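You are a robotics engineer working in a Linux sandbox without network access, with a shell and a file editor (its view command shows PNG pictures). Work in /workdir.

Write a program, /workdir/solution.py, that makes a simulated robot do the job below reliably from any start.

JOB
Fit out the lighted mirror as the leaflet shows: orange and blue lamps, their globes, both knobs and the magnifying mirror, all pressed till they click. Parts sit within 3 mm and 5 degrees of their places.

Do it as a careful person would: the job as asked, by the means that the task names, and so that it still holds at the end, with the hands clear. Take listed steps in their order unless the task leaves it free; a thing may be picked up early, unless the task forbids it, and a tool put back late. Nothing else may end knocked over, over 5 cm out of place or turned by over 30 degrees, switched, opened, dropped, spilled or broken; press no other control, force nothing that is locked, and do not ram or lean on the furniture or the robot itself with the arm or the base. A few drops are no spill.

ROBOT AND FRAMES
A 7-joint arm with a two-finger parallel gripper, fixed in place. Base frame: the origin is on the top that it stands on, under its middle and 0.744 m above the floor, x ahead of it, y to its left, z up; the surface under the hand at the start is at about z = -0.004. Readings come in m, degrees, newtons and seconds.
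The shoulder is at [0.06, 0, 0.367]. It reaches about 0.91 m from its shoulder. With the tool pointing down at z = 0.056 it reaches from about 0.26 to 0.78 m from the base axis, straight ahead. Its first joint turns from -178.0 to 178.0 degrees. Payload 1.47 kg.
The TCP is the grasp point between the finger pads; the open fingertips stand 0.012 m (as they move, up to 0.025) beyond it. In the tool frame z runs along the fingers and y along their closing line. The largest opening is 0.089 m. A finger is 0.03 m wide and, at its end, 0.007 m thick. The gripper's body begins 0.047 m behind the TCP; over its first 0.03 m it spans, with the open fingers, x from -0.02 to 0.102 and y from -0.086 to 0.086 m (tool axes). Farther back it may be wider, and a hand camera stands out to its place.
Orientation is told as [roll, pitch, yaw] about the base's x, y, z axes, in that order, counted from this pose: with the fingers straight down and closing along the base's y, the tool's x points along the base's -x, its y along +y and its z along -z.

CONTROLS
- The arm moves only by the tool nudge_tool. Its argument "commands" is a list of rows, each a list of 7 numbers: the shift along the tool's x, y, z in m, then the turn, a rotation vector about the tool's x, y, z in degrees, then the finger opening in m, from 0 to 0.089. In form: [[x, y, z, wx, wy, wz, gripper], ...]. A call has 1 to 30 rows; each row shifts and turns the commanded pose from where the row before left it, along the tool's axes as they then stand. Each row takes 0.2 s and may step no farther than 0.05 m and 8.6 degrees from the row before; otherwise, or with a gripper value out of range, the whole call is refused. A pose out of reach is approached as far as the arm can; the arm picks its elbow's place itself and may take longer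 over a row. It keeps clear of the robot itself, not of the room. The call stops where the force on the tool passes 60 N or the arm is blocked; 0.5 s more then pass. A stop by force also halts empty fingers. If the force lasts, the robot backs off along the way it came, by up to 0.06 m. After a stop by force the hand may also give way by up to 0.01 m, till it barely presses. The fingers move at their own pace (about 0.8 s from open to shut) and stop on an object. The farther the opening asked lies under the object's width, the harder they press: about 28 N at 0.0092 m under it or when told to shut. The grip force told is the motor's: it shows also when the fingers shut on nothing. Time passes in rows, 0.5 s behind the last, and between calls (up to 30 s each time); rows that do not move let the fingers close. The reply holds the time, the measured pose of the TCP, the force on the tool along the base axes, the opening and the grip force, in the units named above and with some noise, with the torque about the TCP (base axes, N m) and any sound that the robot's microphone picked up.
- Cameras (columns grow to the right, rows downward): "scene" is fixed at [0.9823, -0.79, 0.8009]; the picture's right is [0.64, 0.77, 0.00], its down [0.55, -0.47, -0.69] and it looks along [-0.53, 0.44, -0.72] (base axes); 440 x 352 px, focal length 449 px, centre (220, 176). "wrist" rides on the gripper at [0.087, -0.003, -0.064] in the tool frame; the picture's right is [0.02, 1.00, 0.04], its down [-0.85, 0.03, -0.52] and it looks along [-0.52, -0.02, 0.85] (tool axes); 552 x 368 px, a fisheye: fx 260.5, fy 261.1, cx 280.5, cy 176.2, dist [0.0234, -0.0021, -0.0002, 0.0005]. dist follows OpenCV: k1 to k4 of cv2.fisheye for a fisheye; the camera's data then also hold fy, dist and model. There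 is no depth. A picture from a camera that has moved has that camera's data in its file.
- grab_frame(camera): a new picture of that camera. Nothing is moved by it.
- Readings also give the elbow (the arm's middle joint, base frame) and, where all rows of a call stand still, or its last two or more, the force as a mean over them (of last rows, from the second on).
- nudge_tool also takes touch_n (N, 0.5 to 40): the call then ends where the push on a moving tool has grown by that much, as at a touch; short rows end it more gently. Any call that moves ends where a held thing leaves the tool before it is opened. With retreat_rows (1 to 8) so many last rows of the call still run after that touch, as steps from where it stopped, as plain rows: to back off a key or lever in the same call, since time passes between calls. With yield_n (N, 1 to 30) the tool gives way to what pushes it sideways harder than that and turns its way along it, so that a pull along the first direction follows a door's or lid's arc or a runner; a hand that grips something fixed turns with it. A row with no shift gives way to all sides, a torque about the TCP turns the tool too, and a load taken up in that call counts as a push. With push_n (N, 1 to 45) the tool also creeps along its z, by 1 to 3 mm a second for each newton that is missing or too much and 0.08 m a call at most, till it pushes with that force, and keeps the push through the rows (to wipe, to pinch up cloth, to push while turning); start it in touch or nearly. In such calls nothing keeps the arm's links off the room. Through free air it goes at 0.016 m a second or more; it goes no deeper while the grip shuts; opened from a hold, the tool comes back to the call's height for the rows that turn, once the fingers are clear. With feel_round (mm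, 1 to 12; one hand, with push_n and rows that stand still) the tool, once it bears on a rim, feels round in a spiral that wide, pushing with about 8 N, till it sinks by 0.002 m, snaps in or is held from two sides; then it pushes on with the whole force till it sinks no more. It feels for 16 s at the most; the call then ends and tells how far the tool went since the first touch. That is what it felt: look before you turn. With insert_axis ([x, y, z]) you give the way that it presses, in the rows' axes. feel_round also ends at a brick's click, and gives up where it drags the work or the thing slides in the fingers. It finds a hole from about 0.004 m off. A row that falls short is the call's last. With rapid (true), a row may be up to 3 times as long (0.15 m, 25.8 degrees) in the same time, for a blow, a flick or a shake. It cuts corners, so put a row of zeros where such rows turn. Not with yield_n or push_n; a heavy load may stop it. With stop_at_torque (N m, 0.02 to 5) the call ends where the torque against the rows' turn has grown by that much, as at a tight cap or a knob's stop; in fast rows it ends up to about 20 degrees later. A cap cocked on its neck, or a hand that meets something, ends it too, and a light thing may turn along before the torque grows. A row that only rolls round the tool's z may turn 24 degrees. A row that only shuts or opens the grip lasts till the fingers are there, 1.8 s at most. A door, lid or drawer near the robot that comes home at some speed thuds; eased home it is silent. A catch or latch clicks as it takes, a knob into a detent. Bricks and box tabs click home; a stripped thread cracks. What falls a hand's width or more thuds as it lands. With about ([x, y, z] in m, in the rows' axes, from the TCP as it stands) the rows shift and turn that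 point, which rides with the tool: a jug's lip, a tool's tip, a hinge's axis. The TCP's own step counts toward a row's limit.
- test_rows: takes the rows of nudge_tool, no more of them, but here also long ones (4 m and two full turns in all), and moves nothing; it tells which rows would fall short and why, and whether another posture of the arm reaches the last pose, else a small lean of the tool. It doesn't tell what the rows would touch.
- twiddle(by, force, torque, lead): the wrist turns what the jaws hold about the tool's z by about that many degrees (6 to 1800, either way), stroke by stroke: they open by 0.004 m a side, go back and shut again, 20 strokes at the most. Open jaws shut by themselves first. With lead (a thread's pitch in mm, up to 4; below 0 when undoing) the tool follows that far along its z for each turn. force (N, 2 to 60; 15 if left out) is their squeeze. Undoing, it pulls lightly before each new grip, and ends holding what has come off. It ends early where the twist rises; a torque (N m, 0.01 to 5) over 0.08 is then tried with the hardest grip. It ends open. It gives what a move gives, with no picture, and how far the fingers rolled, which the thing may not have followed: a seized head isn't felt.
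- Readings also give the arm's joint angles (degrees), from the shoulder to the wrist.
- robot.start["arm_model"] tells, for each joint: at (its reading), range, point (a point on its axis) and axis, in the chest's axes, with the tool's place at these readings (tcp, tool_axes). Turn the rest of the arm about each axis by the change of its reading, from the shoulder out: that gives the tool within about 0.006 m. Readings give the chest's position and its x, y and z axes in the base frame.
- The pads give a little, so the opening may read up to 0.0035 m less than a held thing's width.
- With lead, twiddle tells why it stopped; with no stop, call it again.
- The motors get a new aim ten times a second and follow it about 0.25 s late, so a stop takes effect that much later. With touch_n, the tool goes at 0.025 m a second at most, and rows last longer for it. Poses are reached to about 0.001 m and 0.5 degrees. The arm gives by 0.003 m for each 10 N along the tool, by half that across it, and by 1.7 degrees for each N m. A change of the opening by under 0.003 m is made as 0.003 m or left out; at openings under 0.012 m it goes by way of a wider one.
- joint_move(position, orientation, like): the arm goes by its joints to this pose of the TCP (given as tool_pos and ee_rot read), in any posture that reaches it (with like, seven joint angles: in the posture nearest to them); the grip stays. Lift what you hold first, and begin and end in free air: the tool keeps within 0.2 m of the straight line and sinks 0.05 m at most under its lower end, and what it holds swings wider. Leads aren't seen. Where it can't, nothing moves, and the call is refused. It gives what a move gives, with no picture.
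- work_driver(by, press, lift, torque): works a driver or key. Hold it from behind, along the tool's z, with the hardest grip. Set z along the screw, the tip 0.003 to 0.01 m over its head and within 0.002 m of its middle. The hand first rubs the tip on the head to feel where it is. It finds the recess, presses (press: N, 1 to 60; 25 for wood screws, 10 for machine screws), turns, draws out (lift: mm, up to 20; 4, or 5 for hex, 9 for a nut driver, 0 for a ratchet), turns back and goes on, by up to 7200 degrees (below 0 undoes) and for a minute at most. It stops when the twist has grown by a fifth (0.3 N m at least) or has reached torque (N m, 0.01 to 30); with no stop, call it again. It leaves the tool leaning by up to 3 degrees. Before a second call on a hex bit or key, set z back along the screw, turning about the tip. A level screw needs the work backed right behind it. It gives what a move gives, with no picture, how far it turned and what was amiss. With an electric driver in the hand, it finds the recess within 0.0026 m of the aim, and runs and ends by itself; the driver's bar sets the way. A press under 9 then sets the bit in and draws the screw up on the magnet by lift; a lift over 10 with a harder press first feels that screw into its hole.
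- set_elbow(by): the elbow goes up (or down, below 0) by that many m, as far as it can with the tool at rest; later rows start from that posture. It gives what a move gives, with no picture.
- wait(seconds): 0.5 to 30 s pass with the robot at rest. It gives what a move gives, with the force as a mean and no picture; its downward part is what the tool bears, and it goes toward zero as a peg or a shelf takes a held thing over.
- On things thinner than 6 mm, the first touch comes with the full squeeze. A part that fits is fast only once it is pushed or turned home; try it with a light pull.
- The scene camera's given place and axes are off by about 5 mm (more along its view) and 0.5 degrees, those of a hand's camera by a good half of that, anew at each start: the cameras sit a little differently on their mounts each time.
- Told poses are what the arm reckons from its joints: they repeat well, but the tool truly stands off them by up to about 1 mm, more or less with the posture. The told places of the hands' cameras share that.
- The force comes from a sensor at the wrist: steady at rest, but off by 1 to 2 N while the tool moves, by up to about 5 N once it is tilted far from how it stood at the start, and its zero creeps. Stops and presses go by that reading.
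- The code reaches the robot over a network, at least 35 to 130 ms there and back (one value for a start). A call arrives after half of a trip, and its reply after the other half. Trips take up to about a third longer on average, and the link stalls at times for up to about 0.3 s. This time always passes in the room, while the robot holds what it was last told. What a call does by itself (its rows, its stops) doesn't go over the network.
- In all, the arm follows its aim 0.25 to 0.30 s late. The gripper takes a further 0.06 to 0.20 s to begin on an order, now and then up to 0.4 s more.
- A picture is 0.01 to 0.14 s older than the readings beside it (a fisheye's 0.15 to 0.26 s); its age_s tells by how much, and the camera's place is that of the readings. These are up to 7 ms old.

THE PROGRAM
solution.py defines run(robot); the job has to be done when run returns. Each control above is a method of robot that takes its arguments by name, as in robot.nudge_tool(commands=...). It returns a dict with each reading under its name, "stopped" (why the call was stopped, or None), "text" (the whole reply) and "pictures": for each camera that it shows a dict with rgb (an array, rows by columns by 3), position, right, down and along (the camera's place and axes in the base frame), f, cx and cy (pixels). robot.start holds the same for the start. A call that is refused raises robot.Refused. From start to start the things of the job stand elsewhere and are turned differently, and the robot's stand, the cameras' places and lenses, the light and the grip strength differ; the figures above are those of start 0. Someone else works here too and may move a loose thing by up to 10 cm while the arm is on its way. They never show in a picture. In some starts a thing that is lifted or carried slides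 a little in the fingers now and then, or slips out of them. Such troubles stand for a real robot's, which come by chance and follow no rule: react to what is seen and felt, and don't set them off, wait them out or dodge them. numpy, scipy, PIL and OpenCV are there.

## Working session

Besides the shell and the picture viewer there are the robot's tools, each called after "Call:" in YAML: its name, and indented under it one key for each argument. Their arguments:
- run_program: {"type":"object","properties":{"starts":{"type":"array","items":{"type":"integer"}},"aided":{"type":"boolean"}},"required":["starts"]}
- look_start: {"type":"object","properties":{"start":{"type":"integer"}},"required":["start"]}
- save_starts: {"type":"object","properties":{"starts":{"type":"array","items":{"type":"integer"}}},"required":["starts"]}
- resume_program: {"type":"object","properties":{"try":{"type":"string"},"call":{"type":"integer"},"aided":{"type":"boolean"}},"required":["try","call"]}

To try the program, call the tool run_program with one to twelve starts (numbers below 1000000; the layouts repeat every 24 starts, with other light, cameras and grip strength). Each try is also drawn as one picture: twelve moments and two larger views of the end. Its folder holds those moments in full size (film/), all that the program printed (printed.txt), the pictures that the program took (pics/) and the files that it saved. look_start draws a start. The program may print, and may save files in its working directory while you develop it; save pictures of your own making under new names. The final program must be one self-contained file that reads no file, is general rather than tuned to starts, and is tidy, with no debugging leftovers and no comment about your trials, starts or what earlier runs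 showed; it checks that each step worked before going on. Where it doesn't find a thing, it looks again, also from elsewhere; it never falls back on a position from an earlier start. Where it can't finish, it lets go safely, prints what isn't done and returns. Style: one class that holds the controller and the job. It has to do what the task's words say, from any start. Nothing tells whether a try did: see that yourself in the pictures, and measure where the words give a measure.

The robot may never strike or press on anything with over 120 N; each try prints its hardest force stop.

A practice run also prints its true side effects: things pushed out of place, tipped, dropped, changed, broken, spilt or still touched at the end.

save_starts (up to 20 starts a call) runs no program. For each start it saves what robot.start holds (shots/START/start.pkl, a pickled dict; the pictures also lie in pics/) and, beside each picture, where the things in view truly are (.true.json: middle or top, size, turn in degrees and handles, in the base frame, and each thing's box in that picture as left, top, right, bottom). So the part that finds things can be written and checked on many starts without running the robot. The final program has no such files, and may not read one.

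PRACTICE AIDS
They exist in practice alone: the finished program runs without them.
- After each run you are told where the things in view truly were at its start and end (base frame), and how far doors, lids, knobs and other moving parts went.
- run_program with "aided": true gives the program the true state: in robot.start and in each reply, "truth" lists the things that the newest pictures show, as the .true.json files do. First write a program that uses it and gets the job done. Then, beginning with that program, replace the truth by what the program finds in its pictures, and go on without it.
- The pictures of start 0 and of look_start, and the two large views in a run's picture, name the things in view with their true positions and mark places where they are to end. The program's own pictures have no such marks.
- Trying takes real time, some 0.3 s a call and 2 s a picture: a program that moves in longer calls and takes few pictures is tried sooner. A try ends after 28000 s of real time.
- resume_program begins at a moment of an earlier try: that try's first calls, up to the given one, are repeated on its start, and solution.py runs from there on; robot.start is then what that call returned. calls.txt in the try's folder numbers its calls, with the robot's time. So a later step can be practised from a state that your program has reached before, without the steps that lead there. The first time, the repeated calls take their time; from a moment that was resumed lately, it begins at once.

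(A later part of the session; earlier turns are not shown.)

```bash
cd /workdir; cat src/f_job.py
```

```text
class Fitter:
    """The controller and the job. A step that goes wrong raises RuntimeError and is tried anew."""

    def __init__(self, robot):
        self.robot, self.arm = robot, arm_model(robot.start)
        self.opening, self.held, self.clicked, self.leeway = WIDE_OPEN, None, False, 0
        self.mount, self.frame, self.mat, self.table = np.zeros(6), None, None, 0.3
        self.cloud, self.parts, self.done, self.misses = np.empty((0, 3)), [], [], []
        self.note(robot.start)
        self.lost_at, self.free_force = self.pos, self.force

    # ---- Moving

    def note(self, reply):
        self.pos, self.joints, self.force = (np.array(reply[key]) for key in ("tool_pos", "joint angles", "ft_force"))
        self.rot = Rotation.from_euler("xyz", reply["ee_rot"], degrees=True).as_matrix() @ FINGERS_DOWN
        self.gap, self.stopped = reply["finger_gap"], reply["stopped"]
        self.clicked |= any(sound in str(reply.get("heard")) for sound in ("snap", "click"))
        if self.held and self.gap < 4 * MM:
            self.held, self.lost_at = None, self.pos
            raise RuntimeError("the part has left the fingers")

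    def nudge(self, shift, rot=None, pace=0.03, **options):
        """Shift the tool in a straight line while it turns to rot; tells whether it was stopped."""
        twist = Rotation.from_matrix(np.eye(3) if rot is None else self.rot.T @ rot).as_rotvec(degrees=True)
        count = min(30, int(max(norm(shift) / pace, norm(twist) / 6)) + 1)
        rows = [[*shift @ self.rot @ turn(twist, i / count) / count, *twist / count, self.opening]
                for i in range(count)]
        self.note(self.robot.nudge_tool(commands=np.array(rows).tolist(), **options))
        return bool(self.stopped)

    def grip(self, opening):
        self.opening = opening
        self.nudge(np.zeros(3))

    def lower(self, pos, rot, slow):
        """Go down to pos, the last of the way slowly, till the tool touches something; tells whether it did."""
        return (self.nudge(pos + slow * UP - self.pos, rot, 4 * MM, touch_n=4)
                or self.nudge(pos - self.pos, rot, MM, touch_n=3))

    def swing(self, joints):
        """Move by the joints, or along the same way in short shifts if that is refused; tells whether it got there."""
        *between, (pos, rot) = zip(*forward(self.arm, np.linspace(self.joints, joints, 4)[1:])[:2])
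        if norm(pos - self.pos) < 2 * MM and abs(joints - self.joints).max() < 3:
            return True
        try:
            angles = Rotation.from_matrix(rot @ FINGERS_DOWN).as_euler("xyz", degrees=True)
            self.note(self.robot.joint_move(position=pos.tolist(), orientation=angles.tolist(), like=joints.tolist()))
        except self.robot.Refused:
            for stop, stop_rot in between + [(pos, rot)]:
                if self.nudge(stop - self.pos, stop_rot) or norm(stop - self.pos) > 0.01:
                    break
        if self.stopped:
            raise RuntimeError(f"the arm was stopped: {self.stopped}")
        return norm(pos - self.pos) < 0.01

    def travel(self, goal):
        """Go to a planned pose's hover by the lowest clear way; tells whether the arm got there."""
        obstacles, routes = self.obstacles(), []
        seeds = np.linspace(self.joints, goal.joints, int(abs(goal.joints - self.joints).max() / 50) + 2)
        arc, rots = forward(self.arm, seeds)[:2]
        for lift, way in product((0, 0.02, 0.04, 0.07, 0.12, 0.2, 0.3), (np.linspace(arc[0], arc[-1], len(arc)), arc)):
            raised = np.maximum(way, [-9, -9, min(arc[0, 2], arc[-1, 2]) + lift])
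            stops = inverse(self.arm, raised, rots, seeds)[0].clip(seeds - 50, seeds + 50)
            route = np.vstack([self.joints, stops, goal.joints])
            path = np.concatenate(np.linspace(route[:-1], route[1:], 16, axis=1))
            room = self.room_along(path, obstacles)
            needed = np.minimum(*(room[end] - 2 * MM + abs(path - path[end]).max(1) * MM / 2 for end in (0, -1)))
            routes.append(((room - needed.clip(max=12 * MM)).min(), room.min() - needed.min(), lift, route))
            if routes[-1][0] >= 0:
                break
        _, spare, _, route = max(routes, key=lambda option: option[0] - option[2] / 50)
        return spare > -8 * MM and all(self.swing(joints) for joints in route[1:])

    # ---- Knowing what is where

    def seat(self, seat, height):
        return self.frame.pos + self.frame.rot @ [*seat, height] * self.frame.scale * MM

    def standing(self, kind, seat, foot):
        return Record(kind=kind, middle=self.seat(seat, foot + SIZES[kind][0] / 2), axis=UP)

    def fixtures(self):
        """The sockets, pins and fitted parts on the frame, and the holder rings on the mat."""
        if not self.mat:
            return []
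        steps = [("socket", seat, 0) for seat in WARM + COOL] + [("pin", seat, 0) for seat in (DIMMER, TONE, SWIVEL)]
        rings = self.mat.pos + np.c_[HOLDERS, np.full(8, 6)] @ self.mat.rot.T * self.frame.scale * MM
        return ([self.standing(*step) for step in steps + self.done]
                + [Record(kind="holder", middle=middle, axis=UP) for middle in rings])

    def shell(self, parts):
        return cKDTree(np.concatenate([surface(part, self.frame.scale) for part in parts]))

    def ground(self, points, margin=0):
        """The height of the table, mat, frame or robot's pedestal under points; the margin is in mm."""
        height = np.full(points.shape[:-1], self.table)
        for slab, box in ((self.mat, MAT), (self.frame, BORDER)) if self.mat else ():
            height[within((points - slab.pos) @ slab.rot / (self.frame.scale * MM), box, margin)] = slab.pos[2]
        return np.where(within(points / MM, PEDESTAL), np.maximum(height, PEDESTAL_TOP), height)

    def grounded(self, points):
        return level(points) + self.ground(points)[..., None] * UP

    def obstacles(self, without=None):
        """Rows of point and radius that cover everything that stands on the ground."""
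        balls = [(*self.arm.points[0, :2], z, 0.075) for z in np.arange(0.1, 0.45, 0.04)]
        balls += [(*POST, z, 0.07) for z in np.arange(0.1, 0.8, 0.04)]
        under = np.concatenate([self.cloud - depth * UP for depth in np.arange(0, 0.3, 0.03)])
        under = under[under[:, 2] > self.table + 0.01]
        shells = [surface(part, self.frame.scale) for part in self.fixtures() + self.parts if part is not without]
        if self.mat:
            corners = np.array([self.seat((BORDER[i], BORDER[j]), 0) for i, j in ((0, 2), (0, 3), (1, 3), (1, 2))])
            shells += list(np.linspace(corners, np.roll(corners, 1, 0), 40))
        return np.vstack([balls, np.c_[under, 0.003 + 0.07 * (under[:, 2] - self.table)],
                          *(np.c_[shell, np.zeros(len(shell))] for shell in shells)])

    def hand_room(self, pose, obstacles):
        """The hand's clearance in a pose; the pads may graze the ground."""
        middles, halves = hand_boxes(pose.gap)
        points = pose.pos + (middles[:, None] + halves[:, None] * LATTICE) @ pose.rot.T
        heights = (points[..., 2] - (self.ground(points, 1.5) + self.ground(points, 4)) / 2).min(1)
        return min(heights[:2].min() + 3.5 * MM, heights[2:].min(), hand_distance(pose, obstacles))

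    def arm_room(self, joints, obstacles):
        """The clearance of the wrist and forearm in each of these postures."""
        tcp, rot, points, _ = forward(self.arm, joints)
        middles = np.r_[[tcp - 0.19 * rot[:, :, 2], tcp - 0.245 * rot[:, :, 2]],
                        np.linspace(points[:, 5], points[:, 3], 6)]
        apart, nearest = cKDTree(obstacles[:, :3]).query(middles)
        room = np.minimum(apart - obstacles[nearest, 3], middles[..., 2] - self.ground(middles, 30))
        return (room.T - [0.045, 0.05, 0.065, 0.055, 0.055, 0.06, 0.06, 0.07]).min(1)

    def room_along(self, joints, obstacles):
        """The clearance of the arm, the hand and what it holds in each of these postures."""
        room, tree = self.arm_room(joints, obstacles), cKDTree(obstacles[:, :3])
        load = surface(self.held, self.frame.scale) if self.held else np.zeros((1, 3))
        for i, (pos, rot) in enumerate(zip(*forward(self.arm, joints)[:2])):
            points = pos + load @ rot.T
            room[i] = min(room[i], self.hand_room(Record(pos=pos, rot=rot, gap=round(self.gap, 3)), obstacles),
                          tree.query(points, distance_upper_bound=0.02)[0].min(),
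                          (points[:, 2] - self.ground(points)).min())
        return room

    def rank(self, poses, obstacles, enough, least, hover=HOVER):
        """The poses that are in reach and have the least clearance or more, best first."""
        poses = [Record(**vars(pose), room=self.hand_room(pose, obstacles)) for pose in poses]
        poses = [pose for pose in poses if pose.room >= least]
        if not poses:
            return []
        pos, rot = np.array([pose.pos for pose in poses]), np.array([pose.rot for pose in poses])
        joints, reached = postures(self.arm, pos, rot)
        above, also = inverse(self.arm, pos + hover * UP, rot, joints)
        for pose, pose.joints, room in zip(poses, above, np.where(reached & also, self.arm_room(joints, obstacles), -1)):
            pose.room = min(pose.room, room)
            pose.cost += 4 * max(0, 1 - pose.room / enough) + abs(pose.joints - self.joints).sum() / 500
            pose.cost += (pose.joints[[2, 4, 6]] / [60, 120, 200]) ** 4 @ np.ones(3)
            pose.cost += 3 * sum(norm(pose.pos - miss.pos) < 0.015 and np.trace(pose.rot.T @ miss.rot) > 2.85
                                 for miss in self.misses)
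        return sorted((pose for pose in poses if pose.room >= least), key=lambda pose: pose.cost)

    def approach(self, poses):
        """Travel to the first of these ranked poses that the arm can get to, and give it."""
        for pose in poses[:4]:
            if self.travel(pose):
                self.free_force = self.force
                return pose
            self.misses.append(pose)
        raise RuntimeError("no clear pose is in reach")

    # ---- Looking

    def shoot(self):
        self.note(self.robot.wait(seconds=0.5))
        picture = self.robot.grab_frame(camera="wrist")["pictures"]["wrist"]
        return remount(make_shot(picture, self.pos, self.rot, round(self.gap, 3)), self.mount)

    def look_at(self, point, distance, shifts, yaws=range(0, 360, 30), pitch=-18):
        """Shots of a point from above: one, and one more after each level shift along the tool's x and y."""
        if not self.held and self.opening < WIDE_OPEN:
            self.grip(WIDE_OPEN)
        ways, obstacles = np.cumsum([(0, 0, 0)] + [(*shift, 0) for shift in shifts], 0), self.obstacles()
        poses = []
        for yaw, lean, farther in product(yaws, (0, 12, -12, 25, -25, 38), (1, 1.3, 1.7)):
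            rot = tool(yaw, pitch + lean)
            middle = point - rot @ (CAMERA + distance * farther * turn(EY, np.clip(pitch + lean, -29, -9)) @ UP)
            stops = middle + (ways - ways.mean(0)) @ tool(yaw, 0).T
            if all(self.hand_room(Record(pos=pos, rot=rot, gap=WIDE_OPEN), obstacles) > 0.012 for pos in stops[1:]):
                poses.append(Record(pos=stops[0], rot=rot, gap=WIDE_OPEN, stops=stops,
                                    cost=abs(lean) / 15 + 5 * farther))
        pose = self.approach(self.rank(poses, obstacles, 0.02, 0.012, hover=0))
        shots = [self.shoot()]
        for stop in pose.stops[1:]:
            self.nudge(stop - self.pos)
            shots.append(self.shoot())
        return shots

    def fit_frame(self, shots, pos, rot, shift=6):
        """The frame as the shots show it near a guess, or None."""
        pos, rot, score = fit(shots, lambda eye: frame_edges(eye, self.done), pos, rot, self.frame.scale,
                              motions([shift * EX, shift * EY], [shift / 3 * UP]))
        return Record(pos=pos, rot=rot, scale=self.frame.scale) if score > 0.55 else None

    def check_frame(self):
        """Measure the frame's place anew, from farther off first if it has moved."""
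        for distance in (0.28, 0.4, 0.28, 0.55, 0.28):
            shots = self.look_at(self.frame.pos, distance, [])
            seen = (self.fit_frame(shots, self.frame.pos, self.frame.rot)
                    or self.fit_frame(shots, *match_frame(shots[0], self.frame.pos[2])[:2]))
            self.frame = seen or self.frame
            if seen and distance < 0.3:
                return
        raise RuntimeError("the mirror frame isn't to be seen")

    def map_room(self, triples):
        """Keep the highest point in each small column of whatever else stands about."""
        floor = self.frame.pos[2] - (THICKNESS + MAT_THICKNESS) * self.frame.scale * MM
        points = np.concatenate([raised_points(triple, floor) for triple in triples])
        points = points[~within(points / MM, PEDESTAL, 15)]
        points = points[~within((points - self.frame.pos) @ self.frame.rot / MM, BORDER, 15)]
        if self.mat:
            known = self.shell(self.fixtures() + self.parts).query(points)[0] < 0.025
            points = points[points[:, 2] > floor + np.where(known | (self.ground(points, 15) > floor), 0.06, 0.015)]
        points = points[np.argsort(-points[:, 2])]
        points = points[np.unique(points[:, :2] // 0.012, axis=0, return_index=True)[1]]
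        self.cloud, self.table = points[cKDTree(points).query_ball_point(points, 0.035, return_length=True) > 3], floor

    def scan(self, shots, point, radius):
        """Renew what is known of the loose parts within a radius of a point."""
        grid = self.grounded(plane(point, radius + 0.03, 1.5 * MM))
        taken = [part.middle for part in self.fixtures()] + list(self.cloud[self.cloud[:, 2] > self.table + 0.065])
        apart = cKDTree(level(np.array(taken))).query(level(grid), distance_upper_bound=0.01)[0]
        allowed = (norm(level(grid - point)) < radius) & (apart > 5 * MM) & (grid[..., 2] < PEDESTAL_TOP)
        known = [part for part in self.parts if norm(level(part.middle - point)) < radius]
        found = find_parts(shots, grid, allowed, known, self.frame.scale, self.ground, self.fixtures())
        self.parts = found + [part for part in self.parts if norm(level(part.middle - point)) > radius / 2
                              and not any(overlap(part, new, self.frame.scale) for new in found)]
        return found

    def wanted(self, kind):
        """The likeliest loose parts of a kind, at most as many as are still to be fitted."""
        count = sum(step[0] == kind for step in STEPS if step not in self.done)
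        return sorted((part for part in self.parts if part.kind == kind), key=lambda part: -part.score)[:count]

    def find_frame(self):
        """Look over the table from high up, place by place, till the frame shows; gives its position and axes."""
        self.nudge(max(0, 0.42 - self.pos[2]) * UP)
< truncated lines 250-258 >
...urvey(self):
        """Find the frame and the things round it, calibrate the camera, and take stock of the parts."""
        pos, rot = self.find_frame()
        self.frame = Record(pos=pos, rot=rot, scale=1)
        triples = [self.look_at(self.seat(spot, 0), 0.52, [(0, 0.045), (0.045, -0.045)], pitch=-5)
                   for spot in ((250, 200), (0, 300), (-300, 200))]
        self.map_room(triples)
        shots = [triple[0] for triple in triples]
        for yaw, pitch in ((180, 20), (290, 5), (180, -10), (70, 35)):
            shots += self.look_at(pos, 0.27, [], heading(pos) + yaw + np.array([0, -20, 20, -50, 50]), pitch)
        self.frame.pos, self.frame.rot, _ = fit(shots[3:], lambda eye: frame_edges(eye, []), pos, rot, 1,
                                                motions(5 * np.eye(3), [2 * UP]))
        face = self.seat((0, 80), 0)
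        for doubt in (25 * MM, 4 * MM):
            face[2] = self.feel_top(face, doubt)
            self.nudge(HOVER * UP)
        self.mount, self.frame = calibrate(shots, self.frame, face[2])
        triples = [[remount(shot, self.mount) for shot in triple] for triple in triples]
        self.map_room(triples)
        for spot in NEAR:
            with suppress(RuntimeError):
                triples.append(self.look_at(self.seat(spot, -THICKNESS), 0.3, [(0, 0.04), (0.04, -0.04)]))
        self.mat = find_mat([triple[0] for triple in triples], self.frame)
        self.map_room(triples)
        self.scan(sum(triples[3:], []), self.seat((0, 50), 0), 0.55)
        self.map_room(triples)

    def search(self, point):
        with suppress(RuntimeError):
            self.scan(self.look_at(self.grounded(point), 0.26, AROUND), point, 0.2)

    def locate(self, kind):
        """The next part of a kind, measured from close by, and the shots of it. The table is searched if need be."""
        places = 2 * sorted((self.seat(place, 0) for place in NEAR + FAR), key=lambda place: norm(place - self.lost_at))
        checked = []
        while places:
            parts = [part for part in self.wanted(kind) if sum(norm(part.middle - at) < 0.01 for at in checked) < 3]
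            if not parts:
                self.search(places.pop(0))
                continue
            spot = min(parts, key=self.failures).middle
            checked.append(spot)
            with suppress(RuntimeError):
                shots = self.look_at(spot, 0.18, AROUND)
                for part in self.scan(shots, spot, 0.11):
                    if part.kind == kind and norm(part.middle - spot) < 0.02:
                        return part, shots
            self.lost_at = spot
            self.search(spot)
        raise LookupError(f"no {kind} is to be found")

    def failures(self, part):
        return sum(norm(level(miss.pos + 0.02 * miss.rot[:, 2] - part.middle)) < 0.025 for miss in self.misses)

    # ---- Handling

    def plan_grasps(self, part, least):
        obstacles = self.obstacles(without=part)
        obstacles = obstacles[norm(level(obstacles[:, :3] - part.middle)) < 0.4]
        return self.rank(grasps(part, self.frame.scale, self.ground(part.middle)), obstacles, 4 * MM, least)

    def plan_insertion(self, held, step, obstacles, least):
        """Ranked poses that put a held part into its seat, with room for the fingers both shut and opened."""
        poses = [pose for pose in placings(held, self.standing(*step).middle + 1.3 * MM * UP, UP)
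                 if self.hand_room(Record(pos=pose.pos + 2 * MM * UP, rot=pose.rot, gap=held.width), obstacles) > least]
        return self.rank(poses, obstacles, 6 * MM, least)

    def direct(self, poses, step, least):
        """The best of these grasps with which the part can go straight to its seat, as a list."""
        obstacles = self.obstacles()
        for pose in poses:
            if pose.held.axis[2] < -0.35 and pose.cost < 7 and self.plan_insertion(pose.held, step, obstacles, least):
                return [pose]
        return []

    def take(self, pos, rot, held):
        """Go down to a part, pinch it and lift it; tells whether it came."""
        opening = self.opening
        self.lower(pos, rot, 6 * MM)
        if norm(self.pos - pos) > 3 * MM:
            raise RuntimeError("the fingers didn't get down to the part")
        self.grip(0)
        if abs(self.gap - held.width) > 4 * MM:
            self.grip(opening)
            raise RuntimeError("the fingers didn't close on the part")
        self.held = held
        held.middle = held.middle + (pos - self.pos) @ self.rot * [1, 0, 1]
        if not self.lift():
            self.release(opening)
        return bool(self.held)

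    def lift(self):
        """Lift the held part unless it holds fast; tells whether it came."""
        weight = min(self.force[2], self.free_force[2])
        self.nudge(12 * MM * UP, pace=3 * MM)
        if self.force[2] < weight - 3:
            self.nudge(-11 * MM * UP, pace=2 * MM)
            return False
        self.nudge((HOVER - 12 * MM) * UP, pace=0.015)
        return True

    def pick(self, step):
        """Take up a part for the step; tells whether it is held so that it can go straight to its seat."""
        part, shots = self.locate(step[0])
        poses = self.plan_grasps(part, (1 - 2 * self.failures(part)) * MM)
        direct = self.direct(poses, step, MM) or self.direct(poses, step, min(MM, 3 * MM - self.leeway))
        poses.sort(key=lambda pose: pose.cost + 6 * pose.held.axis[2])
        self.misses.append((direct + poses + [Record(pos=part.middle, rot=np.eye(3))])[0])
        if not poses:
            raise RuntimeError("there is no room for the fingers")
        self.grip(self.misses[-1].gap)
        pose = self.approach(self.misses[-1:])
        shot, scale = self.shoot(), self.frame.scale
        across = axes_along(unit(part.middle - shot.pos)).T[:2]
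        seen = fit_part([shot], part.kind, part.middle, part.axis, scale, 1.5 * across)
        if seen.score < 0.35 or norm(seen.middle - part.middle) > 4 * MM:
            raise RuntimeError("the part isn't where it was")
        seen = fit_part(shots + [shot], part.kind, part.middle, part.axis, scale, [EX, EY])
        if not self.take(pose.pos + level(seen.middle - part.middle), pose.rot, pose.held):
            raise RuntimeError("the part doesn't come loose")
        self.misses.pop()
        self.parts = [other for other in self.parts if other is not part]
        return bool(direct)

    def release(self, gap):
        part, self.held = in_room(self.held, self.pos, self.rot), None
        self.grip(gap)
        self.nudge(HOVER * UP, pace=0.015)
        return part

    def lay_down(self, step):
        """Put the held part on a free spot, turned so that it can be taken straight to its seat from there."""
        obstacles, kind = self.obstacles(), self.held.kind
        spots = self.grounded(plane(self.mat.pos, 0.4, 0.025).reshape(-1, 3))
        spots = spots[(self.ground(spots, 35) == self.mat.pos[2]) & (self.ground(spots, -30) == self.mat.pos[2])]
        free = cKDTree(obstacles[:, :2]).query(spots[:, :2])[0]
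        merit = free.clip(0, 0.06) - 0.04 * norm(spots - self.pos) - 0.3 * (abs(norm(spots) - 0.53) - 0.12).clip(0)
        rests = [] if "lamp" in kind else [(UP, 0), (UP, 7 * MM)]
        rests += [(turn(UP, yaw) @ turn(EY, tilt) @ UP, drop) for (tilt, drop), yaw in product(
            ((44 if kind == "magnifier" else 90, 0), (95, 7 * MM), (115, 0)), range(0, 360, 30))]
        rests.append((FINGERS_DOWN @ self.held.axis, 7 * MM))
        choices = []
        for spot, (axis, drop) in product(spots[np.argsort(-merit)[:24:4]], rests):
            part = Record(kind=kind, middle=spot + rest_height(kind, axis, self.frame.scale) * UP, axis=axis)
            poses = self.rank(placings(self.held, part.middle + drop * UP, axis), obstacles, 4 * MM, MM)
            choices += poses[:1]
            if poses and self.direct([pose for pose in self.plan_grasps(part, 3 * MM) if pose.cost < 3.5], step, MM):
                choices = poses[:1] + choices
                break
        pose = self.approach(choices)
        self.lower(pose.pos - 2 * MM * UP, pose.rot, 10 * MM)
        if self.pos[2] > pose.pos[2] + 8 * MM:
            self.cloud = np.vstack([self.cloud, self.grounded(self.pos) + 0.03 * UP])
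            raise RuntimeError("something lies where the part was to be put down")
        self.parts.append(self.release(pose.gap))

    def hover_over(self, step):
        """Bring the held part over its seat, making sure that the frame is still there; gives the pose."""
        pose = self.approach(self.plan_insertion(self.held, step, self.obstacles(), -MM - self.leeway))
        seen = self.fit_frame([self.shoot()], self.frame.pos, self.frame.rot, 2)
        if seen and norm(seen.pos - self.frame.pos) < 3 * MM:
            return pose
        self.check_frame()
        return self.approach(self.plan_insertion(self.held, step, self.obstacles(), -MM - self.leeway))

    def set_in(self, step):
        """Lower the held part into its seat, dabbing about for the hole; gives how far it then is from home."""
        (_, seat, foot), rot = step, self.hover_over(step).rot
        home = self.standing(*step).middle - rot @ self.held.middle
        rim = (SIZES["socket" if seat in WARM + COOL else "pin"][0] - foot) * self.frame.scale * MM
        places = plane(home, 4.5 * MM, 0.3 * MM).reshape(-1, 3)
        # The odds of each place of the hole, for each rise of its rim and width of its bevel, in mm.
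        rises, bevels = np.array(list(product(np.linspace(-2, 2, 11), (0, 1.2, 2)))).T[..., None]
        odds = np.exp(-(norm(places - home) / MM + abs(rises)) / 1.2)
        self.clicked = False
        for _ in range(24):
            aim = places[odds.sum(0).argmax()]
            if not self.lower(aim + (rim - 2.5 * MM) * UP, rot, 7 * MM) or self.pos[2] < home[2] + rim - 1.5 * MM:
                self.nudge((home[2] - 6 * MM - self.pos[2]) * UP, pace=1.2 * MM, touch_n=10)
            proud = self.pos[2] - home[2]
            if proud < 0.55 * rim or self.clicked:
                return proud
            off = norm(level(places - self.pos)) / MM
            misfit = (proud - rim) / MM - rises + 1.6 * (bevels - off).clip(0)
            odds = odds * (0.02 + (off / 0.7).clip(0, 1) ** 4) / (1 + 4 * misfit ** 2)
            self.nudge(max(2 * MM, rim + 3 * MM - proud) * UP)
        raise RuntimeError("the part doesn't go into its seat")

    def find_catch(self, steps):
        """Set the held part into that of these seats where its catch bears, which shows in its standing higher."""
        heights, step = {}, steps[0]
        while True:
            again, heights[step] = step in heights, self.set_in(step)
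            untried = [other for other in steps if other not in heights]
            best = untried[0] if untried and np.ptp([*heights.values()]) < 0.8 * MM else max(heights, key=heights.get)
            if self.clicked or again or best == step or not self.lift():
                return step
            step = best

    def feel_top(self, top, doubt):
        """Touch a point from above with the shut fingers; gives the height at which they touched."""
        self.grip(0)
        poses = [Record(pos=top - tool(yaw, 0) @ UP * fingertip(0), rot=tool(yaw, 0), gap=0, cost=0)
                 for yaw in range(0, 360, 15)]
        pose = self.approach(self.rank(poses, self.obstacles(), 0.01, -0.01))
        if not self.lower(pose.pos - doubt * UP, pose.rot, 2 * doubt):
            raise RuntimeError("nothing is under the fingers")
        return self.pos[2] - fingertip(0)

    def press(self, step):
        """Press a part from above, ever harder, till it clicks; tells whether it did."""
        kind, seat, foot = step
        top = self.seat(seat, foot + SIZES[kind][0])
        if self.feel_top(top, 5 * MM) > top[2] + 5 * MM:
            self.nudge(0.03 * UP)
            return False
        zero, outward = self.force, unit(level(self.pos))
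        for _ in range(16):
            push = self.force - zero
            if self.clicked or push[2] > 48:
                break
            sink = min(4 * MM, (54 - push[2]) / 2500)
            self.nudge(level(push) / 4000 - sink * (UP + outward / 2), pace=1.5 * MM)
        self.nudge((0.03 + max(0, push[2]) / 2000) * UP + outward * max(0, push[2]) / 4000)
        return self.clicked

    def fasten(self, steps):
        """Click the held part into one of these seats and give that step. Where it won't click, it comes out again."""
        while steps:
            step = self.find_catch(steps)
            hold, held = Record(pos=self.pos, rot=self.rot, gap=self.held.width + 9 * MM, cost=0), self.held
            self.release(hold.gap)
            if self.press(step):
                return step
            self.grip(hold.gap)
            self.approach(self.rank([hold], self.obstacles(), 4 * MM, -0.01))
            if not self.take(hold.pos, hold.rot, held):
                return step
            steps = [other for other in steps if other != step]
        raise RuntimeError("the part doesn't click")

    def recover(self, step):
        """After something went wrong: put down what the hand holds, or else see what lies under the hand."""
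        for _ in range(3):
            with suppress(RuntimeError):
                self.nudge(max(0.01, self.frame.pos[2] + 0.1 - self.pos[2]) * UP, pace=0.015)
                if self.held:
                    self.lay_down(step)
                else:
                    self.search(self.pos)
                return

    def fit_next(self):
        """Fit the next part of the leaflet; a globe may go on any of the lamps."""
        steps = [step for step in STEPS if step not in self.done]
        kind = steps[0][0]
        steps = [step for step in steps if step[0] == "globe"] if kind == "globe" else steps[:1]
        for attempt in range(16):
            self.leeway = attempt * MM
            try:
                self.check_frame()
                if self.held or self.pick(steps[0]):
                    self.done.append(self.fasten(steps))
                    return
                self.lay_down(steps[0])
            except RuntimeError as trouble:
                print(f"Trouble with the {kind}: {trouble}.")
                self.recover(steps[0])
        raise RuntimeError(f"the {kind} couldn't be fitted")

    def run(self):
        try:
            self.survey()
            for _ in STEPS:
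                self.fit_next()
            print("All parts are fitted.")
        except (RuntimeError, LookupError, self.robot.Refused) as trouble:
            print(f"Stopped: {trouble}. Not fitted: {', '.join(step[0] for step in STEPS if step not in self.done)}.")
        if self.held:
            with suppress(RuntimeError):
                self.lower(self.grounded(self.pos), None, 0.03)
                self.release(self.gap + 0.01)
        self.nudge(HOVER * UP)


def run(robot):
    Fitter(robot).run()
```

```bash
cd /workdir; cat src/b_see.py src/c_frame.py
```

```text
def make_shot(picture, tool_pos, tool_rot, gap):
    """A wrist picture with its lens, its pose as told, and a mask of what the hand leaves free."""
    axes = Rotation.from_matrix(np.transpose([picture[k] for k in ("right", "down", "along")])).as_matrix()
    shot = Record(rgb=cv2.GaussianBlur(picture["rgb"].astype("f4"), (0, 0), 0.7) + 8, tool_rot=tool_rot,
                  pos=np.array(picture["position"]), axes=axes, lens=[*picture["dist"][::-1], 1],
                  focal=np.array([picture["f"], picture["fy"]]),
                  centre=np.array([picture["cx"], picture["cy"]]) - 0.5)
    shot.told = shot.pos, shot.axes
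    rows, cols = np.indices(shot.rgb.shape[:2])
    free = (np.hypot(cols - shot.centre[0], rows - shot.centre[1]) < 1.04 * shot.focal[0]).astype("u1")
    for middle, half in list(zip(*hand_boxes(gap)))[:9]:
        pixels = project(shot, tool_pos + (middle + half * LATTICE) @ tool_rot.T)
        cv2.fillConvexPoly(free, cv2.convexHull(pixels.round().astype("i4")), 0)
    shot.free = cv2.erode(free, np.ones((13, 13))).astype("f4")
    return shot


def remount(shot, error):
    """Correct a shot's pose by the shift and turn of the camera on its bracket."""
    shot.pos = shot.told[0] + shot.tool_rot @ error[:3]
    shot.axes = shot.told[1] @ Rotation.from_rotvec(error[3:6]).as_matrix()
    return shot


def project(shot, points):
    d = (points - shot.pos) @ shot.axes
    r = np.hypot(d[..., 0], d[..., 1]) + 1e-12
    angle = np.arctan2(r, d[..., 2])
    return shot.centre + shot.focal * d[..., :2] * (angle * np.polyval(shot.lens, angle ** 2) / r)[..., None]


def sample(shot, points):
    """Colours at a 2-D array of points, and whether each is in free view."""
    pixels = project(shot, points).astype("f4")
    return (cv2.remap(shot.rgb, pixels, None, cv2.INTER_LINEAR, borderMode=cv2.BORDER_REPLICATE),
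            cv2.remap(shot.free, pixels, None, cv2.INTER_NEAREST))


def plane(middle, reach, step):
    """A level square grid of points round a middle."""
    ticks = np.arange(-round(reach / step), round(reach / step) + 1) * step
    return middle + ticks[:, None, None] * EX + ticks[None, :, None] * EY


def first_material(tubes, eye, points):
    """The material that each ray from the eye through a point meets first, all in the shape's own axes."""
    ray = unit(points - eye)
    flat = (ray[:, :2] ** 2).sum(1) + 1e-12
    nearest = -(ray[:, :2] @ eye[:2]) / flat
    miss = eye[:2] @ eye[:2] - nearest ** 2 * flat
    depth, material = np.full(len(ray), np.inf), np.zeros(len(ray), int)
    for low, high, inner, outer, name in tubes:
        caps = np.sort([(s - eye[2]) / (ray[:, 2] + 1e-12) for s in (low, high)], axis=0)
        bore, chord = (np.sqrt(np.maximum(r * r - miss, 0) / flat) for r in (inner, outer))
        enter = np.maximum(caps[0], nearest - chord)
        enter = np.where(abs(enter - nearest) < bore, nearest + bore, enter)
        hit = enter < np.minimum(np.minimum(caps[1], nearest + chord), depth)
        depth[hit], material[hit] = enter[hit], list(TINTS).index(name)
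    return material


def outline(tubes, eye, ball=None):
    """Visible edges of a round shape, in its own axes: rows of point, normal and expected colour step."""
    toward = unit(level(eye) + 1e-6 * EX)
    aside = np.cross(UP, toward)
    points, tangents = [], []
    for s, r in {(s, r) for tube in tubes for s in tube[:2] for r in tube[2:4] if r}:
        angle = np.linspace(0, 2 * np.pi, int(8 + 1.6 * r), endpoint=False)[:, None]
        radial = np.cos(angle) * toward + np.sin(angle) * aside
        points += list(s * UP + r * radial)
        tangents += list(np.cross(UP, radial))
    for (low, high, _, r, _), side in product(tubes, (1, -1)):
        for s in np.arange(low + 1, high - 0.5, 1.7):
            points.append(s * UP + r * (side * aside + toward * r / max(norm(eye[:2]), 3 * r)))
            tangents.append(UP)
    points = np.array(points)
    normals = unit(np.cross(tangents, eye - points))
    inside, outside = (first_material(tubes, eye, points + step * normals) for step in (-0.3, 0.3))
    tints = np.array(list(TINTS.values()))
    edges = np.c_[points, normals, tints[inside] - tints[outside]][inside != outside]
    if ball is not None:
        view, angle = unit(eye - ball * UP), np.linspace(0, 2 * np.pi, 36, endpoint=False)[:, None]
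        radial = np.cos(angle) * np.cross(aside, view) + np.sin(angle) * aside
        rim = ball * UP + radial * BALL_RADIUS / np.sqrt(1 - (BALL_RADIUS / norm(eye - ball * UP)) ** 2)
        seen = (first_material(tubes, eye, rim) == 0) & (radial[:, 2] > -0.7)
        edges = np.r_[edges, np.c_[rim, radial, np.full_like(rim, BALL_TINT)][seen]]
    return edges


def edge_score(shots, edges, pos, rot, scale, pixels, squash=np.arcsinh):
    """Mean contrast across the edges (one set for each shot), for a batch of poses."""
    total, count = 0, 10
    for shot, rows in zip(shots, edges):
        points = pos[:, None] + rows[:, :3] * scale * MM @ rot.transpose(0, 2, 1)
        step = rows[:, 3:6] @ rot.transpose(0, 2, 1) * (pixels / shot.focal[0] * norm(points - shot.pos))[..., None]
        (inside, free_in), (outside, free_out) = sample(shot, points - step), sample(shot, points + step)
        change = (inside - outside) / (inside + outside)
        contrast = squash(((change * rows[:, 6:]).sum(-1) + 0.2 * norm(change)) / 0.04)
        total = total + (contrast * free_in * free_out).sum(1)
        count = count + (free_in * free_out).sum(1)
    return total / count


def fit(shots, edges_from, pos, rot, scale, spread, pivot=0.0, rounds=15):
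    """Move a pose till the outline lies on the pictures' edges; gives position, axes and score.

    Each row of spread is a motion (shift, then turn about the pivot on the thing's axis) to be searched."""
    random = np.random.default_rng(0)
    middle, cover, moved = pos + pivot * rot[:, 2], np.eye(len(spread)), 0
    for i in range(rounds):
        if i % 4 == 0:
            edges = [edges_from((shot.pos - pos) @ rot / (scale * MM)) for shot in shots]
        draws = random.multivariate_normal(np.zeros(len(spread)), cover, 20 * len(spread))
        moves = draws @ spread
        rots = Rotation.from_rotvec(moves[:, 3:]).as_matrix() @ rot
        scores = edge_score(shots, edges, middle + moves[:, :3] - pivot * rots[:, :, 2], rots, scale,
                            max(1.2, 3 * 0.8 ** i))
        best = draws[np.argsort(0.006 * norm(moved + draws) ** 2 - scores)[:len(draws) // 8]]
        cover, moved = 0.3 * cover + 0.7 * best.T @ best / len(best), moved + best.mean(0)
        move = best.mean(0) @ spread
        middle, rot = middle + move[:3], Rotation.from_rotvec(move[3:]).as_matrix() @ rot
        pos = middle - pivot * rot[:, 2]
    return pos, rot, edge_score(shots, edges, pos[None], rot[None], scale, 1.5, lambda c: np.tanh(c).clip(0) ** 2)[0]


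def motions(shifts=(), turns=()):
    """Rows for fit's spread, from shifts in mm and turns in degrees."""
    return np.array([[*np.multiply(s, MM), 0, 0, 0] for s in shifts] + [[0, 0, 0, *np.radians(t)] for t in turns])


def edges_of(kind):
    return lambda eye: outline(SHAPES[kind], eye, BALL_AT if kind == "globe" else None)


def box_edges(box, paler):
    """Edges round a level rectangle that is paler (or darker) than its surroundings."""
    left, right, low, high = box
    rows = []
    for x, y in np.linspace((left, low), (right, high), 28)[2:-2]:
        rows += [(px, py, 0, nx, ny, 0, paler, paler, paler) for px, py, nx, ny in
                 ((x, low, 0, -1), (x, high, 0, 1), (left, y, -1, 0), (right, y, 1, 0))]
    return np.array(rows)


def frame_edges(eye, done):
    """Visible edges of the mirror frame with the parts of the done steps on it."""
    rows = [*box_edges(BORDER, 0.3), *box_edges(GLASS, -0.3)]
    for seat in WARM + COOL + [DIMMER, TONE, SWIVEL]:
        tubes = SHAPES["socket" if seat in WARM + COOL else "pin"] + [
            (tube[0] + foot, tube[1] + foot, *tube[2:]) for kind, at, foot in done if at == seat
            for tube in SHAPES[kind]]
        rows += list(outline(tubes, eye - [*seat, 0]) + np.pad(seat, (0, 7)))
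    return np.array(rows)


def match_frame(shot, height):
    """Rough position, axes and score of the frame: its white border is matched against a view from above."""
    step, reach = 4, 38
    grid = plane(np.array([*shot.pos[:2], height]), 0.6, step * MM)
    rgb, free = sample(shot, grid)
    pale = rgb.min(2)
    pale = np.where(free > 0, pale, np.median(pale[free > 0]))
    best = (-1,)
    for yaw in range(0, 360, 3):
        xy = (plane(0, reach * step, step) @ turn(UP, yaw))[..., :2]
        border, glass = within(xy, BORDER), within(xy, GLASS)
        sockets = norm(xy[:, :, None] - (WARM + COOL)).min(-1) < 14
        template = cv2.GaussianBlur((1.0 * border - 0.8 * glass - 1.5 * sockets).astype("f4"), (0, 0), 1)
        _, score, _, (col, row) = cv2.minMaxLoc(cv2.matchTemplate(pale, template, cv2.TM_CCOEFF_NORMED))
        best = max(best, (score, yaw, row + reach, col + reach))
    return grid[best[2:]], turn(UP, best[1]), best[0]


def find_mat(shots, frame):
    """The mat under the frame."""
    edges, best = box_edges(MAT, -0.3), (-1,)
    middles = plane(frame.pos - THICKNESS * frame.scale * MM * UP, 0.077, 0.007).reshape(-1, 3)
    for yaw in range(-25, 26):
        rot = turn(UP, yaw) @ frame.rot
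        scores = edge_score(shots, [edges] * len(shots), middles, rot[None], frame.scale, 3, np.tanh)
        best = max(best, (scores.max(), scores.argmax(), yaw))
    pos, rot, _ = fit(shots, lambda eye: edges, middles[best[1]], turn(UP, best[2]) @ frame.rot, frame.scale,
                      motions([3 * EX, 3 * EY], [UP / 2]))
    return Record(pos=pos, rot=rot)


def calibrate(shots, frame, face_height):
    """Adjust the camera's mount and the frame's place and size together to the sockets seen in many shots."""
    seats = np.c_[WARM + COOL, np.full(8, 7)] * MM
    sightings = []
    for shot, seat in product(shots, seats):
        foot = frame.pos + frame.rot @ level(seat) * frame.scale
        foot, _, score = fit([shot], edges_of("socket"), foot, np.eye(3), frame.scale,
                             motions([3 * EX, 3 * EY]), rounds=12)
        if score > 0.6 and sample(shot, plane(foot, 0.02, 0.01))[1].all():
            sightings.append((shot, seat, project(shot, foot + seat[2] * frame.scale * UP)))

    def misfit(x):
        rot = turn(UP, x[9]) @ frame.rot
        seen = [project(remount(shot, x), x[6:9] + rot @ seat * x[10]) - pixel for shot, seat, pixel in sightings]
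        return np.r_[np.ravel(seen), x[:3] / 0.01, x[3:6] / 0.02, (x[8] - face_height) / MM * np.ones(16)]

    x = least_squares(misfit, np.r_[np.zeros(6), frame.pos[:2], face_height, 0, frame.scale],
                      loss="soft_l1", f_scale=0.5, x_scale="jac").x
    return x[:6], Record(pos=x[6:9], rot=turn(UP, x[9]) @ frame.rot, scale=x[10])


def raised_points(shots, floor):
    """Points on whatever stands above the floor height, from three shots taken side by side."""
    distance = shots[0].pos[2] - floor
    step = distance / 250
    grid = plane(np.array([*shots[0].pos[:2], floor]), 1.1 * distance, step)
    views = []
    for shot in shots:
        rgb, free = sample(shot, grid)
        grey = np.log(rgb.sum(2))
        views.append((cv2.GaussianBlur(grey, (0, 0), 0.8) - cv2.GaussianBlur(grey, (0, 0), 4), free))

    def pool(image):
        return cv2.GaussianBlur(image, (0, 0), 3)

    first, free = views[0]
    heights = distance * (1 - 1 / np.linspace(0.8, 2.6, 130))
    power, costs = pool(first ** 2), np.zeros((len(heights), *first.shape), "f4")
    for (cost, height), (shot, view) in product(zip(costs, heights), zip(shots[1:], views[1:])):
        base = shots[0].pos - shot.pos
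        shift = base[:2] * height / (shot.pos[2] - floor - height) / step
        moved, seen = (cv2.warpAffine(image, np.c_[np.eye(2), -shift[::-1]], first.shape) for image in view)
        cost += np.where(seen > 0.5, pool((first - moved) ** 2) / (power + pool(moved ** 2) + 1e-5), 0.3)
    height = heights[costs.argmin(0)]
    rival = np.where(abs(heights[:, None, None] - height) > distance / 12, costs, 9).min(0)
    sure = (costs.min(0) < 0.2) & (rival > 2 * costs.min(0)) & (abs(first) > 0.012) & (first ** 2 > power)
    sure &= (free > 0) & (height > distance / 25) & (height < heights[-1])
    points = (grid + (shots[0].pos - grid) * (height / (shots[0].pos[2] - floor))[..., None])[sure]
    return points[cKDTree(points).query_ball_point(points, 8 * step, return_length=True) > 14]
```

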